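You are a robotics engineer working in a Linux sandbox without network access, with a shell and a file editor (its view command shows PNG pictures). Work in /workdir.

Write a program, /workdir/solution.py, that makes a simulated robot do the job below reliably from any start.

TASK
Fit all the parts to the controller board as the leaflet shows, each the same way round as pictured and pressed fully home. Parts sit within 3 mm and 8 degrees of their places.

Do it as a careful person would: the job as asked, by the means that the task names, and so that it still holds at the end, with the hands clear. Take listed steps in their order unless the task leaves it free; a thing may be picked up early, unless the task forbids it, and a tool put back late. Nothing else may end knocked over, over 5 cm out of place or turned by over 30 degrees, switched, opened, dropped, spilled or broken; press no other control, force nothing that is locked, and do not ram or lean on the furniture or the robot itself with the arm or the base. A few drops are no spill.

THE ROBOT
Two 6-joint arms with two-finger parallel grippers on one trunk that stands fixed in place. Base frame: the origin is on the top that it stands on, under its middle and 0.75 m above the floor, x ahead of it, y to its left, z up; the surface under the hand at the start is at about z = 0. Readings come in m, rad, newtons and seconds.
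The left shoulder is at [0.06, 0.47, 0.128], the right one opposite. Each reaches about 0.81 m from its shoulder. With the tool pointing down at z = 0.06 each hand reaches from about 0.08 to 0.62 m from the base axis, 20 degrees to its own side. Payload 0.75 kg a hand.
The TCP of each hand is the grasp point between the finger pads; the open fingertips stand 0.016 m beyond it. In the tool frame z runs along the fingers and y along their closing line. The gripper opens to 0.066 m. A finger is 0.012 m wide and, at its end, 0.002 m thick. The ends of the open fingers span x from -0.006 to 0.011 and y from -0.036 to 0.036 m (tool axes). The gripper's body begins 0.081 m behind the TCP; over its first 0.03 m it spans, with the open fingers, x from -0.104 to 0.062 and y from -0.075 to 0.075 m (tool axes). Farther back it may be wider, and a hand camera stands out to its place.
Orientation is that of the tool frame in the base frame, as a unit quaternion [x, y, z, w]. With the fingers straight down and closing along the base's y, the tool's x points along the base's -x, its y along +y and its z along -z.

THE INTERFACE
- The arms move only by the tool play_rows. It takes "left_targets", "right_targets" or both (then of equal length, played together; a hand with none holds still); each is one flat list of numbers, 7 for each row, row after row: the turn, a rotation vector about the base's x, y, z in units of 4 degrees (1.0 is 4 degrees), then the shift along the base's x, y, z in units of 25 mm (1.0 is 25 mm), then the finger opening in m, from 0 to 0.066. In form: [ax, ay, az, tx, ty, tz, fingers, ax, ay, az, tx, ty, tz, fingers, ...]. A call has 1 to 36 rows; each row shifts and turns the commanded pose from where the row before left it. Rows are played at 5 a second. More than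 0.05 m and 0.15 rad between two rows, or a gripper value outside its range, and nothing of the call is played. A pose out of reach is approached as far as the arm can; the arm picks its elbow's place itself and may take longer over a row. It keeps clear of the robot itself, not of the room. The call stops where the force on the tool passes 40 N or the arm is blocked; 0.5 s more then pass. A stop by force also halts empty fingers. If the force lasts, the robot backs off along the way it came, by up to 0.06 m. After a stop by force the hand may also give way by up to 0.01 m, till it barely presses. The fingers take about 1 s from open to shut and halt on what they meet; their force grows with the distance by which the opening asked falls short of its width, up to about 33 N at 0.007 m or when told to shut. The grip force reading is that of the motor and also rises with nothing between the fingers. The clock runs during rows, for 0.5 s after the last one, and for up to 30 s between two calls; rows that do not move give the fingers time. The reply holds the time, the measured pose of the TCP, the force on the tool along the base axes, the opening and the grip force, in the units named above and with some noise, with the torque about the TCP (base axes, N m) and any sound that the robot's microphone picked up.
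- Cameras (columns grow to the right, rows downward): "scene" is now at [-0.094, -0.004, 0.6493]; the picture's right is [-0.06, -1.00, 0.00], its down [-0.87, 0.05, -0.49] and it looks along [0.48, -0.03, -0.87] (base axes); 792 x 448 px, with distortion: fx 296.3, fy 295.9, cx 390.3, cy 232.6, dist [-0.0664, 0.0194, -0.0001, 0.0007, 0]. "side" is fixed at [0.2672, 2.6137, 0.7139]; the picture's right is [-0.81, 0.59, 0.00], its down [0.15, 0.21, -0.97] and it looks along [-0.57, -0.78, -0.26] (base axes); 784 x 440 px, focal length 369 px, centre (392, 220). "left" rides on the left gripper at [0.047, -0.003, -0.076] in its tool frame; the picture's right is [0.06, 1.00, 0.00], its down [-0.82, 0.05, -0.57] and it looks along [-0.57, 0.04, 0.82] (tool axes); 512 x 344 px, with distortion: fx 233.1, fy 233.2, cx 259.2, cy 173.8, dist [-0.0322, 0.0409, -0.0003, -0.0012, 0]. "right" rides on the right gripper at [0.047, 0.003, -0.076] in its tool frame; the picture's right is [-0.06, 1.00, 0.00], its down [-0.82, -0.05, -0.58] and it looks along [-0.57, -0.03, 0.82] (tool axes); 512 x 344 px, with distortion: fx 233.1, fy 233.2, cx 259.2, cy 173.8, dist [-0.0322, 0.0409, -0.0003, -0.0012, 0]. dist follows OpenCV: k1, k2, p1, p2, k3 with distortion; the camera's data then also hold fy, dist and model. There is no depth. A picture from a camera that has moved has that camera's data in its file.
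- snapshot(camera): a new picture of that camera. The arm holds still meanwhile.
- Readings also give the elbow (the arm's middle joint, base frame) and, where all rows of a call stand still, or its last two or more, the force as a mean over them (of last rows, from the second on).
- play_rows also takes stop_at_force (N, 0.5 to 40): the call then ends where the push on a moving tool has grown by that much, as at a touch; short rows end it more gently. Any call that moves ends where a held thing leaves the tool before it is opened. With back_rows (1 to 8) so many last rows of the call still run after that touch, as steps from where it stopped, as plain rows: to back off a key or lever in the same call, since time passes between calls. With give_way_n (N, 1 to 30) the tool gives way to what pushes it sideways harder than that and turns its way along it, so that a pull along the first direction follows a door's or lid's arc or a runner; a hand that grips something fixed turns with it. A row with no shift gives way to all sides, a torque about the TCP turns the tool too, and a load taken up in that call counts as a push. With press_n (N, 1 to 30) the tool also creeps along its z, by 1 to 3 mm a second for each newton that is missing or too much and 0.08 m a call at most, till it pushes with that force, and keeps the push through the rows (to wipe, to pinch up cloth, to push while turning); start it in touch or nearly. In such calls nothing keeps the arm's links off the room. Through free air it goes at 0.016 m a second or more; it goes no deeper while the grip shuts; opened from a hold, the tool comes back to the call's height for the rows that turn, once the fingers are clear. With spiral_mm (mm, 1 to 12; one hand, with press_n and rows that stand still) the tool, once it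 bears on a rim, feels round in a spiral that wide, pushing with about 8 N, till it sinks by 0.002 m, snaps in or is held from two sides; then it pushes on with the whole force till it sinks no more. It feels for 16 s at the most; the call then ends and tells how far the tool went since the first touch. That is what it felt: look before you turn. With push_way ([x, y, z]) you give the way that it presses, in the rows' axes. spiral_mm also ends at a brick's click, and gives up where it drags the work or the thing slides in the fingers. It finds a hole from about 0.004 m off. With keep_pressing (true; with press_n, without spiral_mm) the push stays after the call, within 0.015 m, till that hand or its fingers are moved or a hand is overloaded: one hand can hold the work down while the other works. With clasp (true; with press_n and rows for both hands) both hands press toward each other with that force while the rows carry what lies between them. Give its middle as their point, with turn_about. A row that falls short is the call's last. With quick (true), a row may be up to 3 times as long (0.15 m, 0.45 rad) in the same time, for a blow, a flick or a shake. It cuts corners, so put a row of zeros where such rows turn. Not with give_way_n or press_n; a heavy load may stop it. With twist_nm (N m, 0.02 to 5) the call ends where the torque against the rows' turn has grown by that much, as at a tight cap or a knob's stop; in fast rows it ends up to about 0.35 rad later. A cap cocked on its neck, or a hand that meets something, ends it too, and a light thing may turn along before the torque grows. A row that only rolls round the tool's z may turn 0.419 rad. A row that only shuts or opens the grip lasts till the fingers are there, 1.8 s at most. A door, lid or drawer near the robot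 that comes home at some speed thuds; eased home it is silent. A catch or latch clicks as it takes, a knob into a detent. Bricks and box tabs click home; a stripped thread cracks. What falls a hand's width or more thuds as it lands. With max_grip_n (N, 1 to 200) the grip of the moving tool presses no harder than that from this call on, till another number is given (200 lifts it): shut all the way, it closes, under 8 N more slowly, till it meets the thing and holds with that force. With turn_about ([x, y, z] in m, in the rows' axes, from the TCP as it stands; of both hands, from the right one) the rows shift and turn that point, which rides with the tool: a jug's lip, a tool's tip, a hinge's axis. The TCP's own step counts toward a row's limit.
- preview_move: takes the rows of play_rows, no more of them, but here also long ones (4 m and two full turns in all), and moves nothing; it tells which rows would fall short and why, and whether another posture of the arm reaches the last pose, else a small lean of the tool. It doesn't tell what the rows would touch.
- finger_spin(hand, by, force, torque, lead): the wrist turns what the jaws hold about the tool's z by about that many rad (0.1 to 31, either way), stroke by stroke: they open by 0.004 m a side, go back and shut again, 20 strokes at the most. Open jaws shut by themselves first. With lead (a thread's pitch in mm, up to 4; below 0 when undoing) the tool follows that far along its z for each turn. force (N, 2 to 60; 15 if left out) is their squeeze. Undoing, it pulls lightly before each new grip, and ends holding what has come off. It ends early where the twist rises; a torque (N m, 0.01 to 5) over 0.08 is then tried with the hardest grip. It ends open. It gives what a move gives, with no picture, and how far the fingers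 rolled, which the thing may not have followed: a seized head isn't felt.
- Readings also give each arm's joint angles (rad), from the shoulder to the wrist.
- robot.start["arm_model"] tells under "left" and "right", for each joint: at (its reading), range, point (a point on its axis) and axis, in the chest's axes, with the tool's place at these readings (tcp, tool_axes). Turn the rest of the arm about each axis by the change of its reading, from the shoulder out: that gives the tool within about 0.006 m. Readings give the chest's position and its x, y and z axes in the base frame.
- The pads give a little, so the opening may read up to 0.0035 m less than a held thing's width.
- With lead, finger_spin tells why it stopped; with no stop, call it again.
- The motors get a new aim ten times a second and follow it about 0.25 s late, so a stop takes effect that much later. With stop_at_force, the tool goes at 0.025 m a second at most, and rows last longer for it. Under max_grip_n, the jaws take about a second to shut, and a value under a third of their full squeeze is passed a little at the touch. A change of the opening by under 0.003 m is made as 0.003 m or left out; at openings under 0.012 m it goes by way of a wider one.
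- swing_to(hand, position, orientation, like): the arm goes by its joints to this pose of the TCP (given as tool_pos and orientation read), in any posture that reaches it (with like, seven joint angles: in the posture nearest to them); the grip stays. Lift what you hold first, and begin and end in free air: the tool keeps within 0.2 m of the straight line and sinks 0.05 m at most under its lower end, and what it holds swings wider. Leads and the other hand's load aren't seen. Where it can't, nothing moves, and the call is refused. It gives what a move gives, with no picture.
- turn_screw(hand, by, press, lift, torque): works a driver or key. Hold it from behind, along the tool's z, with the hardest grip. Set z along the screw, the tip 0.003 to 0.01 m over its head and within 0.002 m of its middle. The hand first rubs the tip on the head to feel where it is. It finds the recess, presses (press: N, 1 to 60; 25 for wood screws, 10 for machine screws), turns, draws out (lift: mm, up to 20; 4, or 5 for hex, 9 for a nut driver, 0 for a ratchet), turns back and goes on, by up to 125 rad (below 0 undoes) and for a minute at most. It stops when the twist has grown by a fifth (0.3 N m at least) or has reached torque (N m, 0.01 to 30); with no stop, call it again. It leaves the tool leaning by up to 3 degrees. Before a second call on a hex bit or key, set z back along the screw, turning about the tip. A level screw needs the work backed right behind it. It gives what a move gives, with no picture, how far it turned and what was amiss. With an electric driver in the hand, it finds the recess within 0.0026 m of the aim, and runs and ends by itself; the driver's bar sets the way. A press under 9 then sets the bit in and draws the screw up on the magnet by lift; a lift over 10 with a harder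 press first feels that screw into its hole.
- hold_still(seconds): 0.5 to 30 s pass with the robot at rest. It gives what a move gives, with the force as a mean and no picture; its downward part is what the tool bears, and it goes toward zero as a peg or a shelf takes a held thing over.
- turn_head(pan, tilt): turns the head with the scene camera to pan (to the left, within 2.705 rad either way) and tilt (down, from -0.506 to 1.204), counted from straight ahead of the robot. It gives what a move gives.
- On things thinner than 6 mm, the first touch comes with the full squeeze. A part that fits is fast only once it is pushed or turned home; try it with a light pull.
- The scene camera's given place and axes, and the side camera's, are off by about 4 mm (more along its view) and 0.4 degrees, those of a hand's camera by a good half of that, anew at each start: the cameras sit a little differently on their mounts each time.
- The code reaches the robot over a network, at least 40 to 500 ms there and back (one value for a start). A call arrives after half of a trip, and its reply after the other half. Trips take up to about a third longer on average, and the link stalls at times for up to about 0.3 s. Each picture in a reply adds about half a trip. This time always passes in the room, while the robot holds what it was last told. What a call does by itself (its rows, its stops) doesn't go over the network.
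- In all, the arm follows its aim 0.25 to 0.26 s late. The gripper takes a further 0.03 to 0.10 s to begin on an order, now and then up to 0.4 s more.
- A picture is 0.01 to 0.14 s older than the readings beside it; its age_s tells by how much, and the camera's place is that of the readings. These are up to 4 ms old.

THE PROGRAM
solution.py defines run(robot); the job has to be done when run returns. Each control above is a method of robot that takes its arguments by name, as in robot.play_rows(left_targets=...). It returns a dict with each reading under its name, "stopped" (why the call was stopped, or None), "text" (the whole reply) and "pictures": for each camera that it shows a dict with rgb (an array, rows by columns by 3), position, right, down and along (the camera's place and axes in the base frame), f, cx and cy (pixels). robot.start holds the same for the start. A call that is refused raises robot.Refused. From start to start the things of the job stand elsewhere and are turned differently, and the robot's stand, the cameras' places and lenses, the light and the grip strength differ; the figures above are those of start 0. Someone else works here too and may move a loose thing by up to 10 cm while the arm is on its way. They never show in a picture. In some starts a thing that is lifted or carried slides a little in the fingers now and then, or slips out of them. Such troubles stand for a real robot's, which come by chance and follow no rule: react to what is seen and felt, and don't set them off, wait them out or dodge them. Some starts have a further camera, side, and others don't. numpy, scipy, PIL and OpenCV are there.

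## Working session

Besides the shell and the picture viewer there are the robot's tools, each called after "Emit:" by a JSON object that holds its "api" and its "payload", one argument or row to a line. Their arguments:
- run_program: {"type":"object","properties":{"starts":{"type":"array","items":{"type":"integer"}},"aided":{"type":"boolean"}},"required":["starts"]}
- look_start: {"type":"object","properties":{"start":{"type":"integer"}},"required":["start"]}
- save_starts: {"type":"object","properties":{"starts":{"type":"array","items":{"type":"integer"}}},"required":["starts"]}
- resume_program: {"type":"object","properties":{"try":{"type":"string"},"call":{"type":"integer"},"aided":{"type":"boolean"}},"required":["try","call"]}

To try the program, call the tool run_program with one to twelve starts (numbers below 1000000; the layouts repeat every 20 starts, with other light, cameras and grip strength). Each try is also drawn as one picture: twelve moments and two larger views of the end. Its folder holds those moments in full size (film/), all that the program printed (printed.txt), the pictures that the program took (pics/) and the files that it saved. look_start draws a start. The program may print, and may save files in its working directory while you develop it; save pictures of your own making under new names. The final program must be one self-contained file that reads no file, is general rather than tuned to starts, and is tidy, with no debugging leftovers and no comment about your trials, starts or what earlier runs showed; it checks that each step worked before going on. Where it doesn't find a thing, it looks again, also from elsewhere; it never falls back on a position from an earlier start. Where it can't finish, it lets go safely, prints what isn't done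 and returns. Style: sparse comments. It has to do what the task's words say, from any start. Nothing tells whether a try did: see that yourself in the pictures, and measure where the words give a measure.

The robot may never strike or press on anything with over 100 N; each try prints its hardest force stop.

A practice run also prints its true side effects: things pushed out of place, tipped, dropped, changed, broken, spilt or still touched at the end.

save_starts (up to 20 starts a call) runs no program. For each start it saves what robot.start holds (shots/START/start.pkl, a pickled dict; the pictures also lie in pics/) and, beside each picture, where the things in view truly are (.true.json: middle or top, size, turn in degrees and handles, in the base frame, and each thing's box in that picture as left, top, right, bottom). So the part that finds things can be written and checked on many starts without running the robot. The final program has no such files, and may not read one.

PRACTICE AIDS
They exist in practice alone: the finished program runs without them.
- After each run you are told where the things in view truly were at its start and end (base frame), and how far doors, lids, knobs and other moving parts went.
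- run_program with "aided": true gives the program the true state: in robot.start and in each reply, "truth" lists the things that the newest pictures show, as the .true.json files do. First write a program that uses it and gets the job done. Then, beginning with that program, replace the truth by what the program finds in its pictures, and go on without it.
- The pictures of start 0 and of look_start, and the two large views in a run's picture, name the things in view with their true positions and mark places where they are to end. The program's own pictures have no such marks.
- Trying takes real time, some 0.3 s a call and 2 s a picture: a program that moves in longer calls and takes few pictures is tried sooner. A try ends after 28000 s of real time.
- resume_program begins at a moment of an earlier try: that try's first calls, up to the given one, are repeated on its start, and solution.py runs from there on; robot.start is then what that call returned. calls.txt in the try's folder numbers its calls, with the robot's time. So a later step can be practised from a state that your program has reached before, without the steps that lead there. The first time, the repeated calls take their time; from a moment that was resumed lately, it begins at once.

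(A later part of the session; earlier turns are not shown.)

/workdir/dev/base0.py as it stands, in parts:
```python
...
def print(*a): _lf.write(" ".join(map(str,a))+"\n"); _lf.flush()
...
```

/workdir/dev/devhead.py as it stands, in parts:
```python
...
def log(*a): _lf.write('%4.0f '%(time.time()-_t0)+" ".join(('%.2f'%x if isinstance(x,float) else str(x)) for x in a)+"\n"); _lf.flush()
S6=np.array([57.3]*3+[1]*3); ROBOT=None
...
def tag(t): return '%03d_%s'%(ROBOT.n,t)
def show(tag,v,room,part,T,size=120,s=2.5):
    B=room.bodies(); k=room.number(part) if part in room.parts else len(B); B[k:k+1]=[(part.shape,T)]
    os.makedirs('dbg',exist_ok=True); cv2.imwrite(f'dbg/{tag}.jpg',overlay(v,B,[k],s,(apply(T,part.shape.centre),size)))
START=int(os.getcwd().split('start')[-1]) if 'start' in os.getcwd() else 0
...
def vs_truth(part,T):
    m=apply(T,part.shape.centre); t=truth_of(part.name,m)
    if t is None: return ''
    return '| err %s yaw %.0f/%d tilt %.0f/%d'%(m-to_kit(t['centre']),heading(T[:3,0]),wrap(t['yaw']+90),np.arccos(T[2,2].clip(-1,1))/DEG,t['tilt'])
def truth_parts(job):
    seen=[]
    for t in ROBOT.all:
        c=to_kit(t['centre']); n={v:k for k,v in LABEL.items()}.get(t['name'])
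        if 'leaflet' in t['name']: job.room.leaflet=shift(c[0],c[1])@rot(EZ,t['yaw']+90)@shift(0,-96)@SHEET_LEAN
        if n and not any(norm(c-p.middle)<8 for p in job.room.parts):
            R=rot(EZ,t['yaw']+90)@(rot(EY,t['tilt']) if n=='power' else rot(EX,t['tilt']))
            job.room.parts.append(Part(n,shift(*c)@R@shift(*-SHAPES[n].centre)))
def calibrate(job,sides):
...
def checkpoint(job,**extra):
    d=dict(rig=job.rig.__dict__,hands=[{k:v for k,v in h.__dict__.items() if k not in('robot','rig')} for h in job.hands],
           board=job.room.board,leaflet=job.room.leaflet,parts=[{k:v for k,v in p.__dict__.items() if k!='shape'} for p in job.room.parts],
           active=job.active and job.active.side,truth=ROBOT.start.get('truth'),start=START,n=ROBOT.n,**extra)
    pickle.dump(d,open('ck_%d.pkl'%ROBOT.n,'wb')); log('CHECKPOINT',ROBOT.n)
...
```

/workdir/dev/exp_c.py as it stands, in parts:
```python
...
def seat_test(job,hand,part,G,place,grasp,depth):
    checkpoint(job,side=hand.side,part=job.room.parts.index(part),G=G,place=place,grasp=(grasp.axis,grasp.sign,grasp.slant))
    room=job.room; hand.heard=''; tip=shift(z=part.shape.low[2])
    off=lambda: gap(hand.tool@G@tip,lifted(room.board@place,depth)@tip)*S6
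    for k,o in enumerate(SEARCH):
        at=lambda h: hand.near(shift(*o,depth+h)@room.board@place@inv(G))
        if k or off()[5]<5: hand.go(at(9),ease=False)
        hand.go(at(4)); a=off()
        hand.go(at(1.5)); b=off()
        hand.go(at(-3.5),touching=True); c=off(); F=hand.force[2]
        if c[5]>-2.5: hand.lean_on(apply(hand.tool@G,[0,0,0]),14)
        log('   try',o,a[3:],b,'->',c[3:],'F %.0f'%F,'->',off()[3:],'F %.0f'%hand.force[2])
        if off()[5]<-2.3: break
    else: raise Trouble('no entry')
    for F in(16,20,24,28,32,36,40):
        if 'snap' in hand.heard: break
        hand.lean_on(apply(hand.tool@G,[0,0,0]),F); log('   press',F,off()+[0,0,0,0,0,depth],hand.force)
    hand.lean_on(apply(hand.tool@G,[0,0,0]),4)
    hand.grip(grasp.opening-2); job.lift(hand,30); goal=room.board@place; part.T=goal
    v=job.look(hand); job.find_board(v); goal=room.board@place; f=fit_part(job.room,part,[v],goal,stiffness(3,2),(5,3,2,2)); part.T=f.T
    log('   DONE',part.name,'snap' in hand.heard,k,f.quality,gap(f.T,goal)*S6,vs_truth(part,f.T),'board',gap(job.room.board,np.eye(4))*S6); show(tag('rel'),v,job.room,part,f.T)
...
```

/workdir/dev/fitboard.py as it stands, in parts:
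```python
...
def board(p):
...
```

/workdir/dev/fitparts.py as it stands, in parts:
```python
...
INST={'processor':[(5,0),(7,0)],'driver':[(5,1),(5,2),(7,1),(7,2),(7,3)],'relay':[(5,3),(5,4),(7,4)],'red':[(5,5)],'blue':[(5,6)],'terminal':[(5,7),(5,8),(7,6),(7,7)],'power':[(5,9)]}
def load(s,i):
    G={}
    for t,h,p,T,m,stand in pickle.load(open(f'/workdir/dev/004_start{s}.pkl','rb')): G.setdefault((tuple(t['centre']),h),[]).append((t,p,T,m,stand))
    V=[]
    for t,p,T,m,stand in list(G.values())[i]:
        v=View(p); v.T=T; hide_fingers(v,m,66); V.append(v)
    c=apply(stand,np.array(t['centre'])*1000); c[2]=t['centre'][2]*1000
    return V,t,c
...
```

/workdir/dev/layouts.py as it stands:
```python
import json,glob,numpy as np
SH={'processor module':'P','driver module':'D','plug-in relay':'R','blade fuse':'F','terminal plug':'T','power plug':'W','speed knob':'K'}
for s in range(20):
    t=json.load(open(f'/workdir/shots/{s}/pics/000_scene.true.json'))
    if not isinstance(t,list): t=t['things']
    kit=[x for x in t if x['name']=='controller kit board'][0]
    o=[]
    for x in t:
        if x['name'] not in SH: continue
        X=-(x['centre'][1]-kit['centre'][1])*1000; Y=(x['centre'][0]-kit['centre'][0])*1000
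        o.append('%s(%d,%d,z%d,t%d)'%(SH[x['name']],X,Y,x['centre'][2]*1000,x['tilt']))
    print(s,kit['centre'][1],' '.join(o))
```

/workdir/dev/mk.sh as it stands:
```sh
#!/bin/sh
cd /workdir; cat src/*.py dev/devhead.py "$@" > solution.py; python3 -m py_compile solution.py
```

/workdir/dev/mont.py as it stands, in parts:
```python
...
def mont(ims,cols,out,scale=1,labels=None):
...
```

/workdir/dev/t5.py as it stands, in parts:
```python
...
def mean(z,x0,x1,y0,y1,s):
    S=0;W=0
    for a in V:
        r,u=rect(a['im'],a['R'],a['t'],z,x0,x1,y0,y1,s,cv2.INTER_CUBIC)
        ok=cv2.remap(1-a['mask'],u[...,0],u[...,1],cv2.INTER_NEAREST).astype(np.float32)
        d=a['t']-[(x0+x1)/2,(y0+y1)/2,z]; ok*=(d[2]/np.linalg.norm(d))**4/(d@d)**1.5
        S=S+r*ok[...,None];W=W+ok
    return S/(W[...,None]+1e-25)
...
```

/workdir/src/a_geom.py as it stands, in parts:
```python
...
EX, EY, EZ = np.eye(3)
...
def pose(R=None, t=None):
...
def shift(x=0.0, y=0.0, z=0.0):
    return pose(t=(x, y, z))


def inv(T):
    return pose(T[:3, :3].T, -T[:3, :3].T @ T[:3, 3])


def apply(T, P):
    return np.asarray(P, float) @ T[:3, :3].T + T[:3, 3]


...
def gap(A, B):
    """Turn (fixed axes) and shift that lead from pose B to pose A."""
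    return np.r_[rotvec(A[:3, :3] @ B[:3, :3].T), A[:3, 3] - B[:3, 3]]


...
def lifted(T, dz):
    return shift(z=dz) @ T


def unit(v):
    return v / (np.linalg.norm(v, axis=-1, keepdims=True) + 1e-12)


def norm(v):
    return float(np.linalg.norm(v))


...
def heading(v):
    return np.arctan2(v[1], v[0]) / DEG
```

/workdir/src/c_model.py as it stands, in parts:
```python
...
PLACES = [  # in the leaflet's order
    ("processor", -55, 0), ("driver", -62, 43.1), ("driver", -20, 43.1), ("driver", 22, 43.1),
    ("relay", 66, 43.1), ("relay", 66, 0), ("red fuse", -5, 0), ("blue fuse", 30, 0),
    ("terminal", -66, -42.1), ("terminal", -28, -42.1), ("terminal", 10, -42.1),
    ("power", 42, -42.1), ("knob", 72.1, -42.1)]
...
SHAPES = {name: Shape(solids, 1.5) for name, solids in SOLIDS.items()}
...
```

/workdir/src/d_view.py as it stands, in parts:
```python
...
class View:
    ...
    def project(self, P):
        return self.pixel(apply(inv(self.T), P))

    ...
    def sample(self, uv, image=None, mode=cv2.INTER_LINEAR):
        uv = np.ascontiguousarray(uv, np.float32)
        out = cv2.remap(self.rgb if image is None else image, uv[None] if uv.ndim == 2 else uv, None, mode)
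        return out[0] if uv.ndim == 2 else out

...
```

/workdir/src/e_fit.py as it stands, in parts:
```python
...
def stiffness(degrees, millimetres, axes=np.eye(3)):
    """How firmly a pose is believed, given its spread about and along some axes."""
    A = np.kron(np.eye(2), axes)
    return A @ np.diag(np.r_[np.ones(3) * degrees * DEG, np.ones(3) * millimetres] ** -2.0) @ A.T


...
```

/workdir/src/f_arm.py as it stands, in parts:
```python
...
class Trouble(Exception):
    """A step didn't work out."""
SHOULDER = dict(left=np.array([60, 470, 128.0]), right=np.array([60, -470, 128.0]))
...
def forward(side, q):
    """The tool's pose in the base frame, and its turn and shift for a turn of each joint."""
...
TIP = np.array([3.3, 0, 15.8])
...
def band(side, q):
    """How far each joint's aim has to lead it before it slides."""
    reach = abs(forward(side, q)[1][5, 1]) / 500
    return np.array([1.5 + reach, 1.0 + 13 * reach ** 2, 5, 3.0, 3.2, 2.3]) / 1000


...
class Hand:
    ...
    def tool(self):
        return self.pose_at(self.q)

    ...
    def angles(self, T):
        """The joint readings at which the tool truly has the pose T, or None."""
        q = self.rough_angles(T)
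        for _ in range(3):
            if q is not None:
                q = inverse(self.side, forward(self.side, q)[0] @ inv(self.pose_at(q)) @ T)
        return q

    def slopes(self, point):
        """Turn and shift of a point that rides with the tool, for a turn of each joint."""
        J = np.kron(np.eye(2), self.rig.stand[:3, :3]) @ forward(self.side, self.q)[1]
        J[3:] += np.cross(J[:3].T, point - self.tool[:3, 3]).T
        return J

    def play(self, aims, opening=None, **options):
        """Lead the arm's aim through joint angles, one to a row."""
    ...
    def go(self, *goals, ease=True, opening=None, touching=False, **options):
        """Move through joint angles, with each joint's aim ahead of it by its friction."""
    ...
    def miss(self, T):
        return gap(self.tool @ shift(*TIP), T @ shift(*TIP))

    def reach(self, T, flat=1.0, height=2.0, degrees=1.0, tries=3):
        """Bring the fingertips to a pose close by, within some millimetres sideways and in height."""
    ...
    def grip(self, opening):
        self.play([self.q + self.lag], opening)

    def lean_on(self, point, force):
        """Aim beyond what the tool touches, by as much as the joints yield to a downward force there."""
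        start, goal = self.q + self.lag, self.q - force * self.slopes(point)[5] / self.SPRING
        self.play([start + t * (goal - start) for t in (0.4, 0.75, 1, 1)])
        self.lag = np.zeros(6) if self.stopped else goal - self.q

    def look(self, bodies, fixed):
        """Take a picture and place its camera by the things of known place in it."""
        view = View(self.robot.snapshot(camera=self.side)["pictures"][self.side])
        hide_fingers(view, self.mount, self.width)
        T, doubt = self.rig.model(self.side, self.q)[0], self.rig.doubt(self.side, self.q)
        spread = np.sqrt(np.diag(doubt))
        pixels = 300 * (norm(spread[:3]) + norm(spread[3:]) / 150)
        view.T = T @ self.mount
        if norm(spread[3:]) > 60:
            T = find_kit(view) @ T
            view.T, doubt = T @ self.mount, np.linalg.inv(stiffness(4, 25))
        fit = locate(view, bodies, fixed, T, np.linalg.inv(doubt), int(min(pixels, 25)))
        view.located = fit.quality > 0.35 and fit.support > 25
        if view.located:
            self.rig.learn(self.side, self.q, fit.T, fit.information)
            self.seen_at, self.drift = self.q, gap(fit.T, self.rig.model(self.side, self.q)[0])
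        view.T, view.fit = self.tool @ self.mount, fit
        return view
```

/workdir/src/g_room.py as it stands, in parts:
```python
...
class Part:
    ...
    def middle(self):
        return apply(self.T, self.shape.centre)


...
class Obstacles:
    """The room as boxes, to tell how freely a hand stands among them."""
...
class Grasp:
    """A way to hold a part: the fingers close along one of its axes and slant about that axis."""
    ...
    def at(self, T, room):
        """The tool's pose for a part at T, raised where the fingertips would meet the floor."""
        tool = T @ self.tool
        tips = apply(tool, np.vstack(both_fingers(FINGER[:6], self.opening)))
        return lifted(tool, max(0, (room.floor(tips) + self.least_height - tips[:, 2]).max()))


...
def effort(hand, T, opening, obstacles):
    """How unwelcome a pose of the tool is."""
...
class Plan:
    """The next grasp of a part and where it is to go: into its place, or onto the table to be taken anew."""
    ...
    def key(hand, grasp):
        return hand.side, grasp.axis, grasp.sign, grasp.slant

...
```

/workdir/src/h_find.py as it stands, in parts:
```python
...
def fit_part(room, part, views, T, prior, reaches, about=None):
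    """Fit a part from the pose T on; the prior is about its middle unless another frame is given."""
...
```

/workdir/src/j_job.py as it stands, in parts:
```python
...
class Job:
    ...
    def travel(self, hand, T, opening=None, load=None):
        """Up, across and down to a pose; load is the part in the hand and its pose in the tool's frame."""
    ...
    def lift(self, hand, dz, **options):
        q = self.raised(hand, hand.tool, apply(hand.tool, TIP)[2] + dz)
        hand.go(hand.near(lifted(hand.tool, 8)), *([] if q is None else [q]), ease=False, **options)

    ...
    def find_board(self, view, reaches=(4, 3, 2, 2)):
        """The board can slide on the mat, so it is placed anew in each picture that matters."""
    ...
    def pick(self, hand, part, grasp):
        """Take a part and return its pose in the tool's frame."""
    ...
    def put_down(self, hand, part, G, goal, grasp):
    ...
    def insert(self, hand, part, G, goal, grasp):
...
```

```bash
cd /workdir && python3 dev/layouts.py | cut -c1-420 | head -44; ls v | head -50; ls dev/*.pkl
```

```text
0 -0.07 P(-321,-49,z8,t180) D(134,66,z14,t95) D(-305,38,z12,t180) D(-228,125,z12,t180) R(123,6,z14,t90) R(258,74,z14,t90) F(-242,-13,z8,t90) F(-146,-9,z8,t90) T(320,18,z7,t90) T(304,73,z7,t90) T(198,-9,z13,t90) W(198,66,z12,t90) K(146,-100,z14,t0)
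1 -0.07 P(-236,81,z14,t0) D(-194,-4,z14,t95) D(150,23,z14,t95) D(-262,21,z14,t95) R(-5,94,z14,t90) R(283,-42,z14,t90) F(-302,26,z2,t90) F(-296,88,z5,t107) T(109,96,z13,t90) T(124,-45,z13,t90) T(316,-24,z7,t90) W(307,68,z6,t90) K(125,-104,z14,t0)
2 -0.07 P(-330,20,z8,t0) D(-140,100,z14,t95) D(-325,-48,z8,t95) D(-21,128,z12,t180) R(-138,10,z14,t90) R(142,-45,z14,t90) F(-308,-15,z2,t90) F(-276,80,z8,t90) T(261,-23,z13,t90) T(168,97,z13,t90) T(172,38,z13,t90) W(131,65,z12,t90) K(178,-81,z14,t0)
3 0.03 P(-313,48,z8,t0) D(-134,19,z14,t95) D(-333,-11,z12,t180) D(-321,97,z10,t94) R(134,72,z14,t90) R(-72,93,z14,t90) F(-170,-21,z8,t90) F(-227,91,z8,t90) T(212,83,z13,t90) T(325,73,z7,t90) T(134,-11,z13,t90) W(278,90,z12,t90) K(-107,-102,z14,t0)
4 -0.07 P(-199,94,z14,t0) D(-211,46,z14,t95) D(-131,20,z14,t95) D(-341,-29,z12,t180) R(127,52,z14,t90) R(59,97,z14,t90) F(-122,-47,z8,t90) F(-283,-44,z8,t90) T(218,-27,z13,t90) T(308,86,z7,t90) T(206,32,z13,t90) W(262,8,z12,t90)
5 -0.07 P(133,-16,z14,t0) D(41,93,z14,t95) D(-129,9,z14,t95) D(-310,25,z12,t180) R(252,-22,z14,t90) R(192,-5,z14,t90) F(-319,53,z2,t90) F(-329,-27,z2,t90) T(305,71,z7,t90) T(262,22,z13,t90) T(164,92,z13,t90) W(327,17,z6,t90)
6 -0.07 P(-242,99,z14,t0) D(-186,-23,z14,t95) D(-311,71,z8,t95) D(-298,-42,z10,t75) R(275,-49,z14,t90) R(285,-4,z14,t90) F(-160,90,z8,t90) F(-176,35,z8,t90) T(263,54,z13,t90) T(303,69,z8,t95) T(161,90,z13,t90) W(234,88,z12,t90)
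7 -0.07 P(-323,-30,z8,t180) D(-313,-74,z12,t180) D(142,-24,z14,t95) D(-199,-48,z14,t95) R(283,93,z14,t90) R(270,-15,z14,t90) F(-99,97,z8,t90) F(-206,57,z8,t90) T(43,93,z13,t90) T(186,83,z13,t90) T(316,-43,z7,t90) W(125,88,z12,t90)
8 -0.07 P(-328,64,z8,t0) D(-137,12,z14,t95) D(-108,94,z14,t95) D(-301,-14,z10,t83) R(201,64,z14,t90) R(283,69,z14,t90) F(-193,-12,z8,t90) F(-129,56,z8,t90) T(205,-21,z13,t90) T(322,-42,z7,t90) T(139,-14,z13,t90) W(264,-36,z12,t90) K(-59,-99,z14,t0)
9 0.03 P(-265,1,z16,t8) D(-199,2,z14,t95) D(-325,21,z12,t180) D(-127,45,z14,t95) R(150,93,z14,t90) R(280,-8,z14,t90) F(-333,94,z2,t90) T(334,-14,z7,t90) T(325,83,z7,t90) T(-120,97,z13,t90) W(123,27,z12,t90)
10 -0.07 P(-133,-11,z14,t0) D(-320,61,z10,t94) D(-170,-45,z22,t0) D(-321,7,z12,t180) R(261,-53,z14,t90) R(200,18,z14,t90) F(-121,30,z8,t90) F(-220,49,z8,t90) T(269,28,z13,t90) T(137,60,z13,t90) T(213,-26,z13,t90) W(314,78,z6,t90)
11 -0.02 P(-136,98,z14,t0) D(-331,40,z12,t180) D(-40,98,z14,t95) R(212,95,z14,t90) R(131,-27,z14,t90) F(-263,4,z8,t90) F(-201,95,z8,t90) T(288,37,z13,t90) T(263,-44,z13,t90) T(192,-13,z13,t90) W(176,30,z12,t90)
12 0.03 P(-170,62,z18,t0) D(-359,-10,z12,t180) D(-275,44,z14,t95) D(-192,28,z14,t95) R(8,98,z14,t90) R(269,-54,z14,t90) F(-331,76,z2,t90) F(-127,94,z8,t90) T(-130,-42,z13,t90) T(281,1,z13,t90) T(324,-3,z7,t90) W(213,-55,z12,t90) K(23,-118,z8,t0)
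13 -0.02 P(-156,98,z14,t0) D(-95,93,z14,t95) D(-126,20,z14,t95) D(-313,-59,z12,t180) R(256,65,z14,t90) R(96,101,z14,t90) F(-245,-22,z8,t90) F(-283,98,z8,t90) T(161,25,z13,t90) T(323,91,z7,t90) W(331,9,z6,t90)
14 0.03 P(-322,-41,z8,t180) D(-178,92,z14,t95) D(-281,49,z14,t95) D(-225,-15,z14,t95) R(261,19,z14,t90) R(152,97,z14,t90) F(-201,-33,z8,t90) F(-316,53,z2,t90) T(204,88,z13,t90) T(304,-24,z8,t95) T(313,43,z7,t90) W(132,-23,z12,t90)
15 -0.07 P(-272,6,z14,t0) D(-180,-47,z23,t3) D(-227,79,z14,t95) D(-321,52,z8,t95) R(324,-2,z8,t90) R(133,13,z14,t90) F(-126,56,z8,t90) F(-121,-25,z8,t90) T(168,83,z13,t90) T(330,-50,z7,t90) W(297,44,z6,t90)
16 -0.02 P(-328,-70,z8,t180) D(-208,7,z14,t95) D(-313,56,z12,t180) D(-7,91,z14,t95) R(273,63,z14,t90) R(326,99,z8,t90) F(-139,95,z8,t90) F(-221,91,z8,t90) T(192,-11,z13,t90) T(305,-51,z7,t90) T(139,22,z13,t90) W(261,-9,z12,t90) K(173,-102,z14,t0)
17 0.03 P(-225,41,z16,t15) D(-285,-23,z14,t95) D(-316,33,z10,t120) D(-349,74,z12,t180) R(326,-8,z8,t90) F(-140,8,z8,t90) F(-53,86,z8,t90) T(149,-30,z13,t90) T(258,-35,z13,t90) W(300,40,z6,t90)
18 0.03 P(-264,53,z14,t0) D(-170,8,z22,t0) D(-350,81,z12,t180) D(-204,-4,z14,t95) R(127,27,z14,t90) R(209,86,z14,t90) F(-131,22,z8,t90) F(-147,91,z8,t90) T(12,89,z13,t90) T(286,72,z13,t90) T(277,-17,z13,t90) W(323,-30,z6,t90) K(168,-98,z14,t0)
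19 -0.07 P(-315,65,z8,t0) D(-209,-6,z14,t95) D(-212,32,z14,t95) D(-210,89,z14,t95) R(-89,98,z14,t90) R(285,73,z14,t90) F(-330,-29,z2,t90) F(-159,98,z8,t90) T(313,-38,z7,t90) T(138,46,z13,t90) T(272,34,z13,t90) W(331,63,z6,t90) K(161,-121,z8,t90)
a.png
b.png
c.png
scenes0.png
scenes12.png
scenes18.png
scenes6.png
dev/004_start5.pkl
dev/004_start7.pkl
dev/board.pkl
dev/finger.pkl
dev/part_blue.pkl
dev/part_driver.pkl
dev/part_power.pkl
dev/part_processor.pkl
dev/part_red.pkl
dev/part_relay.pkl
dev/part_terminal.pkl
dev/sfm1.pkl
dev/sfm2.pkl
dev/sfm3.pkl
```

```bash
cd /workdir && cat dev/fitparts.py | head -80; cat dev/mont.py; ls runs/021_start*/dbg | head -120 | tr '\n' ' '
```

```text
exec(open('/workdir/dev/lib.py').read())
def span(c,x0,x1,sy,z0,z1,y=0): return box(c,(x0+x1)/2,y,x1-x0,sy,z0,z1)
def O(p): return type('o',(),p)
def headers(g,n):
    return [box('black',0,s*g.py,g.hl,g.hw,0,g.hz) for s in(-1,1)]+[box('gold',(i-(n-1)/2)*2.54,s*g.py,.7,.7,-g.pl,0) for s in(-1,1) for i in range(n)]
def processor(p):
    g=O(p); return [box('navy',g.bx,0,g.bl,g.bw,g.hz,g.bz),span('metal',g.s0,g.s1,g.sw,g.bz,g.sz),span('metal',g.u0,g.u1,g.uw,g.bz,g.uz),span('silk',g.k0,g.k1,g.kw,g.bz,g.kz)]+headers(g,15)
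def driver(p):
    g=O(p); return [box('red',0,0,g.bl,g.bw,g.hz,g.bz),span('red',g.s0,g.s1,g.sw,g.bz,g.sz),span('metal',g.u0,g.u1,g.uw,g.bz,g.uz)]+headers(g,8)
def relay(p):
    g=O(p); return [box('orange',0,0,g.bl,g.bw,0,g.bz)]+[box('metal',a*g.px,b*g.py,g.pw,g.pt,-g.pl,0) for a in(-1,1) for b in(-1,1)]
def fuse(c):
    def f(p):
        g=O(p); return [box(c,0,0,g.bl,g.bw,0,g.bz),box(c,0,0,g.cl,g.cw,g.bz,g.cz)]+[box('metal',a*g.px,0,g.pw,g.pt,-g.pl,0) for a in(-1,1)]
    return f
def plug(c,n,inner):
    def f(p):
        g=O(p); X=(np.arange(n)-(n-1)/2)*g.pitch
        return [box(c,0,g.by,g.bl,g.bw,0,g.bz),box(c,0,0,g.pw,g.pt,-g.pl,0)]+[mark('hole',x,g.hy,g.hl,g.hw,g.bz) for x in X]+[box('metal',x,g.by-g.bw/2-g.st/2,g.sd,g.st,g.sz-g.sd/2,g.sz+g.sd/2) for x in X]
    return f
MODELS={'processor':(processor,dict(py=7.62,hl=38.1,hw=2.5,hz=2.5,pl=6,bx=0,bl=44,bw=18,bz=4.1,s0=-3,s1=16,sw=14,sz=10,u0=-21,u1=-15,uw=7.5,uz=7,k0=-11,k1=-7,kw=5,kz=6),'hl hw hz pl bx bl bw bz s0 s1 sw sz u0 u1 uw uz k0 k1 kw kz py'),
 'driver':(driver,dict(py=6.35,hl=20.3,hw=2.5,hz=2.5,pl=6,bl=20.3,bw=15.2,bz=4.1,s0=-5,s1=8.5,sw=13,sz=17,u0=-9.5,u1=-6,uw=7,uz=8),'py hl hw hz pl bl bw bz s0 s1 sw sz u0 u1 uw uz'),
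 'relay':(relay,dict(bl=20,bw=16,bz=22,px=3.6,py=4,pw=4.8,pt=.8,pl=9.5),'bl bw bz px py pw pl'),
 'red':(fuse('red'),dict(bl=18.5,bw=4.4,bz=10.5,cl=19,cw=5,cz=12.5,px=4.6,pw=5.2,pt=.7,pl=6.5),'bl bw bz cl cw cz px pw pl'),
 'blue':(fuse('blue'),dict(bl=18.5,bw=4.4,bz=10.5,cl=19,cw=5,cz=12.5,px=4.6,pw=5.2,pt=.7,pl=6.5),'bl bw bz cl cw cz px pw pl'),
 'terminal':(plug('green',4,'pit'),dict(by=0,bl=21,bw=13.5,bz=14,pw=19.4,pt=5.8,pl=8,pitch=5.08,hy=0,hl=3,hw=4,st=.4,sd=3,sz=9.5),'by bl bw bz pw pt pl hy hl hw sd sz'),
 'power':(plug('grey',2,'shadow'),dict(by=0,bl=11,bw=13.5,bz=14,pw=9.3,pt=5.8,pl=8,pitch=5.08,hy=0,hl=3,hw=4,st=.4,sd=3,sz=9.5),'by bl bw bz pw pt pl hy hl hw sd sz')}
INST={'processor':[(5,0),(7,0)],'driver':[(5,1),(5,2),(7,1),(7,2),(7,3)],'relay':[(5,3),(5,4),(7,4)],'red':[(5,5)],'blue':[(5,6)],'terminal':[(5,7),(5,8),(7,6),(7,7)],'power':[(5,9)]}
def load(s,i):
    G={}
    for t,h,p,T,m,stand in pickle.load(open(f'/workdir/dev/004_start{s}.pkl','rb')): G.setdefault((tuple(t['centre']),h),[]).append((t,p,T,m,stand))
    V=[]
    for t,p,T,m,stand in list(G.values())[i]:
        v=View(p); v.T=T; hide_fingers(v,m,66); V.append(v)
    c=apply(stand,np.array(t['centre'])*1000); c[2]=t['centre'][2]*1000
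    return V,t,c
def init(V,t,c,sh):
    best=None
    if t['tilt'] in(0,180): C=[rot(EZ,t['yaw']+90)@rot(EX,t['tilt'])]
    elif 'power' in t['name']: C=[rot(EZ,a)@rot(EY,s*90) for a in range(0,360,15) for s in(-1,1)]
    else: C=[rot(EZ,t['yaw']+90)@rot(EX,s*t['tilt']) for s in(-1,1)]
    for R in C:
        T=shift(*c)@R; f=Fit(V[::(3 if len(C)>2 else 1)],[(KIT,np.eye(4)),(sh,T@shift(*-sh.centre))],[1],T,stiffness(4,2),(6,4,3,2))
        if best is None or f.support>best.support: best=f
    print(t['name'],'q %.2f'%best.quality,best.T[:3,3]-c); return best.T@shift(*-sh.centre)
def jointfit(I,make,p,free,sched=(4,3,3,2,2,2,2)):
    p0=dict(p); p=dict(p); like=Shape(make(p),1.2); n=len(free); N=n+6*len(I)
    for V,T in I:
        for v in V: v.T0=v.T; v.d=np.zeros(3)
    for it,reach in enumerate(sched):
        sh=Shape(make(p),1.2,like); dP=np.stack([Shape(make({**p,k:p[k]+.1}),1.2,like).points-sh.points for k in free],-1)*10
        H=np.eye(N)*1.; g=np.zeros(N); g[:n]=[p[k]-p0[k] for k in free]; back=[]; res=[]
        for j,(V,T) in enumerate(I):
            for v in V:
                E=Edges(v,[(KIT,np.eye(4)),(sh,T)],[1],learn=True)
                if E.count<10: continue
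                tg,w=E.match(E.P,reach); r=np.sum(v.project(E.P)*E.normal,1)-tg; w=w*(E.index<len(sh.points))/(1+(r/(.3*reach))**2)**2; res.append(np.sqrt((w*r*r).sum()/w.sum()))
                s=E.slopes(E.P); B=np.zeros((E.count,N)); B[:,:n]=np.einsum('ni,nik->nk',s@T[:3,:3],dP[E.index.clip(0,len(dP)-1)]); B[:,n+6*j:n+6*j+6]=np.c_[np.cross(E.P-T[:3,3],s),s]
                A=-s; AA=np.linalg.inv(A.T@(A*w[:,None])+np.eye(3)*2); AB=A.T@(B*w[:,None]); Ar=A.T@(w*r)+2*v.d
                H+=B.T@(B*w[:,None])-AB.T@AA@AB; g+=B.T@(w*r)-AB.T@AA@Ar; back.append((v,AA,AB,Ar))
        d=-np.linalg.solve(H,g)
        for k,x in zip(free,d): p[k]+=x
        for j,i in enumerate(I): i[1]=nudge(i[1],d[n+6*j:n+6*j+6])
        for v,AA,AB,Ar in back: v.d=v.d-AA@(Ar+AB@d); v.T=shift(*v.d)@v.T0
    print('res %.2f'%np.median(res),{k:round(float(x),2) for k,x in p.items()}); return p
if __name__=='__main__':
  ims=[]
  for name in sys.argv[1:]:
    make,p,free=MODELS[name]; sh=Shape(make(p),1.2); I=[]
    for s,i in INST[name]:
        V,t,c=load(s,i); I.append([V,init(V,t,c,sh)])
    p=jointfit(I,make,p,free.split()); sh=Shape(make(p),1.2); print('size',sh.size)
    for V,T in I:
        print(' low %.2f'%apply(T,sh.corners)[...,2].min(),'up',T[2,:3])
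        for v in V[1::(2 if len(I)<3 else 4)][:6 if len(I)<3 else 3]: ims.append(overlay(v,[(KIT,np.eye(4)),(sh,T)],[1],3.2,(apply(T,sh.centre),100),gamma=.7))
    pickle.dump((p,[(T,[v.T for v in V]) for V,T in I]),open(f'dev/part_{name}.pkl','wb'))
  mont(ims,6,'v/a.png')
import cv2,numpy as np,sys,glob
def mont(ims,cols,out,scale=1,labels=None):
    ims=[cv2.resize(np.ascontiguousarray(i),None,fx=scale,fy=scale,interpolation=cv2.INTER_CUBIC) if scale!=1 else np.ascontiguousarray(i).copy() for i in ims]
    h=max(i.shape[0] for i in ims); w=max(i.shape[1] for i in ims)
    o=[]
    for k,i in enumerate(ims):
        z=np.zeros((h,w,3),np.uint8); z[:i.shape[0],:i.shape[1]]=i
        if labels: 
            cv2.putText(z,str(labels[k]),(3,14),0,0.5,(0,0,0),3); cv2.putText(z,str(labels[k]),(3,14),0,0.5,(0,255,255),1)
        o.append(z)
    while len(o)%cols: o.append(np.zeros_like(o[0]))
    cv2.imwrite(out,np.vstack([np.hstack(o[i:i+cols]) for i in range(0,len(o),cols)]))
if __name__=='__main__':
    run,cols,scale=sys.argv[1],int(sys.argv[2]),float(sys.argv[3])
    fs=[glob.glob(f'{run}/pics/{int(n):03d}_[lr]*t.png')[0] for n in sys.argv[4:]]
    mont([cv2.imread(f)[::-1,::-1] for f in fs],cols,'/workdir/v/a.png',scale,sys.argv[4:])
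runs/021_start0/dbg: 013_pick.jpg 020_hand.jpg 075_rel.jpg 077_pick.jpg 083_hand.jpg 088_put.jpg 090_pick.jpg 096_hand.jpg 101_put.jpg 103_pick.jpg 111_hand.jpg 132_rel.jpg 134_pick.jpg 141_hand.jpg 146_put.jpg 149_pick.jpg 155_hand.jpg 160_put.jpg 162_pick.jpg 170_hand.jpg  runs/021_start10/dbg: 013_pick.jpg 021_hand.jpg 055_rel.jpg 058_pick.jpg 065_hand.jpg 092_rel.jpg 094_pick.jpg 101_hand.jpg 116_rel.jpg  runs/021_start18/dbg: 013_pick.jpg 021_hand.jpg  runs/021_start3/dbg: 013_pick.jpg 019_hand.jpg 025_put.jpg  runs/021_start5/dbg: 013_pick.jpg 021_hand.jpg  runs/021_start8/dbg: 013_pick.jpg 020_hand.jpg 025_put.jpg 027_pick.jpg 033_hand.jpg 038_put.jpg 040_pick.jpg 047_hand.jpg 063_rel.jpg 065_pick.jpg 072_hand.jpg 079_put.jpg 081_pick.jpg 089_hand.jpg 105_rel.jpg 108_pick.jpg 117_hand.jpg 
```

```bash
cd /workdir && cat > dev/faces.py <<'EOF'
exec(open('/workdir/dev/fitparts.py').read().split("if __name__")[0])
def face_images(name,I,res=8):
    sh=SHAPES[name]; out=[]
    lo,hi=sh.mid[0]-sh.half[0],sh.mid[0]+sh.half[0]; hi[2]=sh.high[2]
    for f,(n,u,v) in enumerate([(EZ,EX,EY),(-EY,EX,EZ),(EY,-EX,EZ),(EX,EY,EZ),(-EX,-EY,EZ)]):
        c=(lo+hi)/2+n*(hi-lo)/2; a,b=np.meshgrid(np.arange(-14,14,1/res),np.arange(14,-14,-1/res)); P=c+a[...,None]*u+b[...,None]*v
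        best=[]
        for V,T in I:
            for w in V:
                d=apply(inv(T),w.T[:3,3])-c; s=unit(d)@n
                if s>.4: best.append((s/norm(d),w.sample(w.project(apply(T,P)),mode=cv2.INTER_CUBIC)))
        best.sort(key=lambda x:-x[0]); im=np.mean([b[1] for b in best[:3]],0) if best else np.zeros(P.shape)
        out.append(im.clip(0,255).astype(np.uint8)[...,::-1])
    return out
ims=[];lab=[]
for key,name in(('relay','relay'),('red','red fuse'),('blue','blue fuse'),('terminal','terminal'),('power','power')):
    p,poses=pickle.load(open(f'dev/part_{key}.pkl','rb')); I=[]
    for (s,i),(T,Ts) in zip(INST[key],poses):
        V,t,c=load(s,i)
        for v,t_ in zip(V,Ts): v.T=t_
        I.append((V,T)); print(name,T[2,:3],heading(T[:3,0]),t['yaw']+90)
    ims+=face_images(name,I); lab+=[name+' '+x for x in('top','-Y','+Y','+X','-X')]
mont(ims,5,'v/a.png',1,lab)
EOF
OMP_NUM_THREADS=1 python3 dev/faces.py
```

```text
relay [-0.  1.  0.] 120.12187761221016 120.0
relay [-0.    1.    0.01] 135.16796427328129 135.0
relay [ 0.  1. -0.] 19.494834216582998 20.0
red fuse [0.   1.   0.01] -77.81708888863945 -78.0
blue fuse [0.   1.   0.01] -167.29895412231247 193.0
terminal [-0.01  1.   -0.01] -127.8654525572509 232.0
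terminal [-0.    1.   -0.01] -103.08198023763312 257.0
terminal [-0.01  1.   -0.01] 160.07580575322697 160.0
terminal [0. 1. 0.] 26.77063679668723 27.0
power [-1.   -0.01  0.  ] 0.4066255724318611 251.0
```

View /workdir/v/a.png

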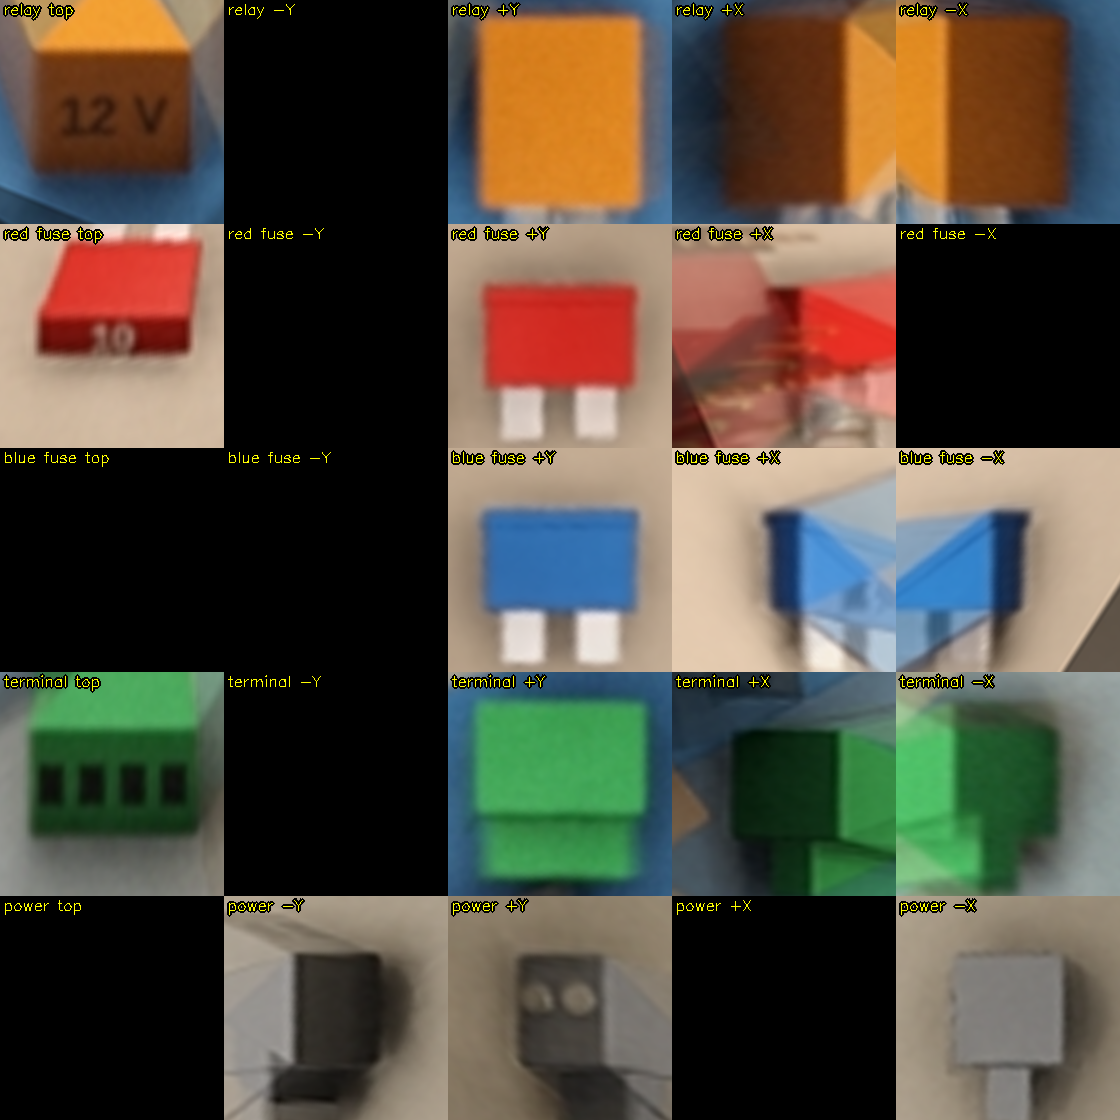

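```bash
cd /workdir && python3 - <<'EOF'
import re
s=open('src/f_arm.py').read()
old=s[s.index('    def lean_on('):s.index('    def look(')]
new='''    def lean_on(self, point, force):
        """Aim beyond what the tool touches, by as much as the joints yield to a downward force there."""
        start, goal = self.q + self.lag, self.q - force * self.slopes(point)[5] / self.SPRING
        goal[1] += band(self.side, self.q)[1] * (force > 0)
        self.play([start + t * (goal - start) for t in (0.4, 0.75, 1, 1)])
        self.lag = np.zeros(6) if self.stopped else goal - self.q

    def peck(self, q, beyond):
        """Rise a little, set all joints but the shoulder to q, and let the shoulder alone come down.

        The other joints come from the same side each time and then stick, so a miss repeats itself.
        """
        width, way = band(self.side, q), np.array([1, 0, 1, 1, -1, 1])
        down = -1 / forward(self.side, q)[1][5, 1]
        back, ahead, rest = q - way * (1.6 * width + 0.002), q + way * width, q + (0, 0, width[2], 0, 0, 0)
        top = min(q[1] - 8 * down, self.q[1] - 3 * down)
        steps = [(self.q, self.q[1] - width[1]), (self.q, top - width[1]), (back, top - width[1]), (back, top - width[1]),
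                 ((q + ahead) / 2, top), (ahead, top), (ahead, top), (rest, top + width[1])]
        steps += [(rest, q[1] + width[1] + down * d) for d in (-4, -1, beyond / 3, 0.7 * beyond, beyond, beyond) if d <= beyond]
        aims = [np.r_[others[0], shoulder, others[2:]] for others, shoulder in steps]
        self.play(aims)
        self.lag = np.zeros(6) if self.stopped else aims[-1] - self.q

'''
s=s.replace(old,new); open('src/f_arm.py','w').write(s)
EOF
cat > dev/exp_d.py <<'EOF'
SEARCH=[(0,0),(0,0),(0,0),(.6,.3),(-.6,-.3),(.3,-.7),(-.3,.7),(1.1,-.2),(-1.1,.2),(.5,1.0),(-.5,-1.0),(0,0),(1.6,0),(-1.6,0)]
def seat_test(job,hand,part,G,place,grasp,depth):
    checkpoint(job,side=hand.side,part=job.room.parts.index(part),G=G,place=place,grasp=(grasp.axis,grasp.sign,grasp.slant))
    room=job.room; hand.heard=''; tip=shift(z=part.shape.low[2]); tilted=grasp.slant!=0
    mouth=lambda: lifted(room.board@place,depth)
    off=lambda: gap(hand.tool@G@tip,mouth()@tip)*S6
    bias=np.zeros(6); others=np.array([1,0,1,1,1,1])
    def peck(o,beyond,gain,label):
        nonlocal bias
        q=hand.angles(shift(*o[:2])@mouth()@inv(G)); hand.peck(q+bias,beyond); e=hand.q-q; a=off()
        if gain and (a[5]>-.5 or gain>.5): bias=bias-gain*e*others
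        log('   %-5s'%label,np.array(o[:2],float),'->',a,'e',e*1000,'F %.0f'%hand.force[2]); return a
    def touch():
        nonlocal G
        v=job.look(hand,(part,G)); job.find_board(v); T=hand.tool@G; was=off()
        f=fit_part(room,part,[v],lifted(T,-was[5]),stiffness(np.array([.4,3,.5]),np.array([1.5,.4,1.5]),hand.tool[:3,:3])+stiffness(90,np.array([99,99,.1])),(4,3,2,2),pose(t=apply(lifted(T,-was[5]),tip[:3,3])))
        G=inv(hand.tool)@f.T; log('   touch',f.quality,'was',was,'now',off(),vs_truth(part,f.T),'board',(gap(room.board,np.eye(4))*S6)[2:5]); show(tag('touch'),v,room,part,f.T)
    side=2.4*unit(hand.tool[:2,1]); side*=np.sign(side@(mouth()[:2,3]-apply(job.rig.stand,SHOULDER[hand.side])[:2]))
    peck(side,-4,1,'air'); peck(side,6,.6,'rim'); touch()
    done=False
    for k,o in enumerate(SEARCH):
        a=peck(o,6,.4,'peck')
        if tilted:
            if a[5]<-2: done=True; break
            continue
        if a[5]>-.3: continue
        for F in(10,14,18,22,26,30,34):
            hand.lean_on(apply(hand.tool@G,[0,0,0]),F); a=off(); log('     press',F,a,hand.force.round(0))
            if 'snap' in hand.heard or a[5]>-(.7 if F<12 else 1.3 if F<16 else 1.8): break
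        if 'snap' in hand.heard or F==34: done=True; break
    if not done: raise Trouble('no entry')
    hand.lean_on(apply(hand.tool@G,[0,0,0]),0); T=hand.tool@G
    hand.grip(grasp.opening-2); job.lift(hand,30); goal=room.board@place; part.T=T if tilted else goal
    v=job.look(hand); job.find_board(v); goal=room.board@place; f=fit_part(job.room,part,[v],part.T,stiffness(8 if tilted else 3,2),(7,5,3,2,2)); part.T=f.T
    log('   DONE',part.name,'snap' in hand.heard,k,f.quality,gap(f.T,goal)*S6,vs_truth(part,f.T),'board',gap(job.room.board,np.eye(4))*S6); show(tag('rel'),v,job.room,part,f.T)
    if tilted:
        g=min((Grasp(part.name,1,s,0) for s in(-1,1)),key=lambda g:effort(hand,g.at(goal,room),g.opening,Obstacles(room,part)))
        T=lifted(goal,3)@g.tool; job.travel(hand,lifted(T,25),g.opening+2); hand.go(hand.near(lifted(T,11))); hand.reach(T,1,1.3,1.5); hand.grip(0); log('   regrip',float(hand.width),hand.miss(T)*S6)
        for F in(10,14,18,22,26,30):
            hand.lean_on(apply(hand.tool,TIP),F); log('     press',F,hand.miss(T)*S6,hand.force.round(0))
            if 'snap' in hand.heard: break
        hand.lean_on(apply(hand.tool,TIP),0); hand.grip(g.opening); job.lift(hand,30); part.T=goal; v=job.look(hand); log('   DONE2','snap' in hand.heard,vs_truth(part,goal)); show(tag('rel'),v,job.room,part,goal)
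def main(robot):
    job=Job(robot); sides,todo=TODO[START%20]; calibrate(job,sides); truth_parts(job)
    for k,near in todo:
        place=PLACES[k]; part=min([p for p in job.room.parts if not p.place],key=lambda p:norm(p.middle[:2]-near)); part.name=place[0]; part.shape=SHAPES[place[0]]
        for i in range(5):
            try:
                pl=Plan(job.room,[h for h in job.hands if h.side in sides],part,place); log('PLAN',place,part.middle,'cost',float(pl.cost),Plan.key(pl.hand,pl.grasp),pl.final,pl.goal[:3,3],'call',robot.n)
                if pl.cost==np.inf: break
                G=job.pick(pl.hand,part,pl.grasp)
                if pl.final: job.insert(pl.hand,part,G,pl.goal,pl.grasp); part.place=place; break
                job.put_down(pl.hand,part,G,pl.goal,pl.grasp)
            except Trouble as e: log('TROUBLE',e); return
TODO={5:(['right'],[(0,(133,-16)),(3,(41,93)),(5,(252,-22))]),8:(['right'],[(10,(322,-42)),(9,(139,-14)),(12,(-59,-99))]),18:(['left'],[(1,(-170,8)),(0,(-264,53)),(6,(-131,22))]),10:(['left'],[(0,(-133,-11)),(1,(-170,-45)),(6,(-121,30))]),
 3:(['left'],[(7,(-227,91)),(1,(-333,-11))]),0:(['right'],[(12,(146,-100)),(4,(123,6)),(3,(134,66))])}
EOF
dev/mk.sh dev/exp_d.py
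```

```text
(no output)
```

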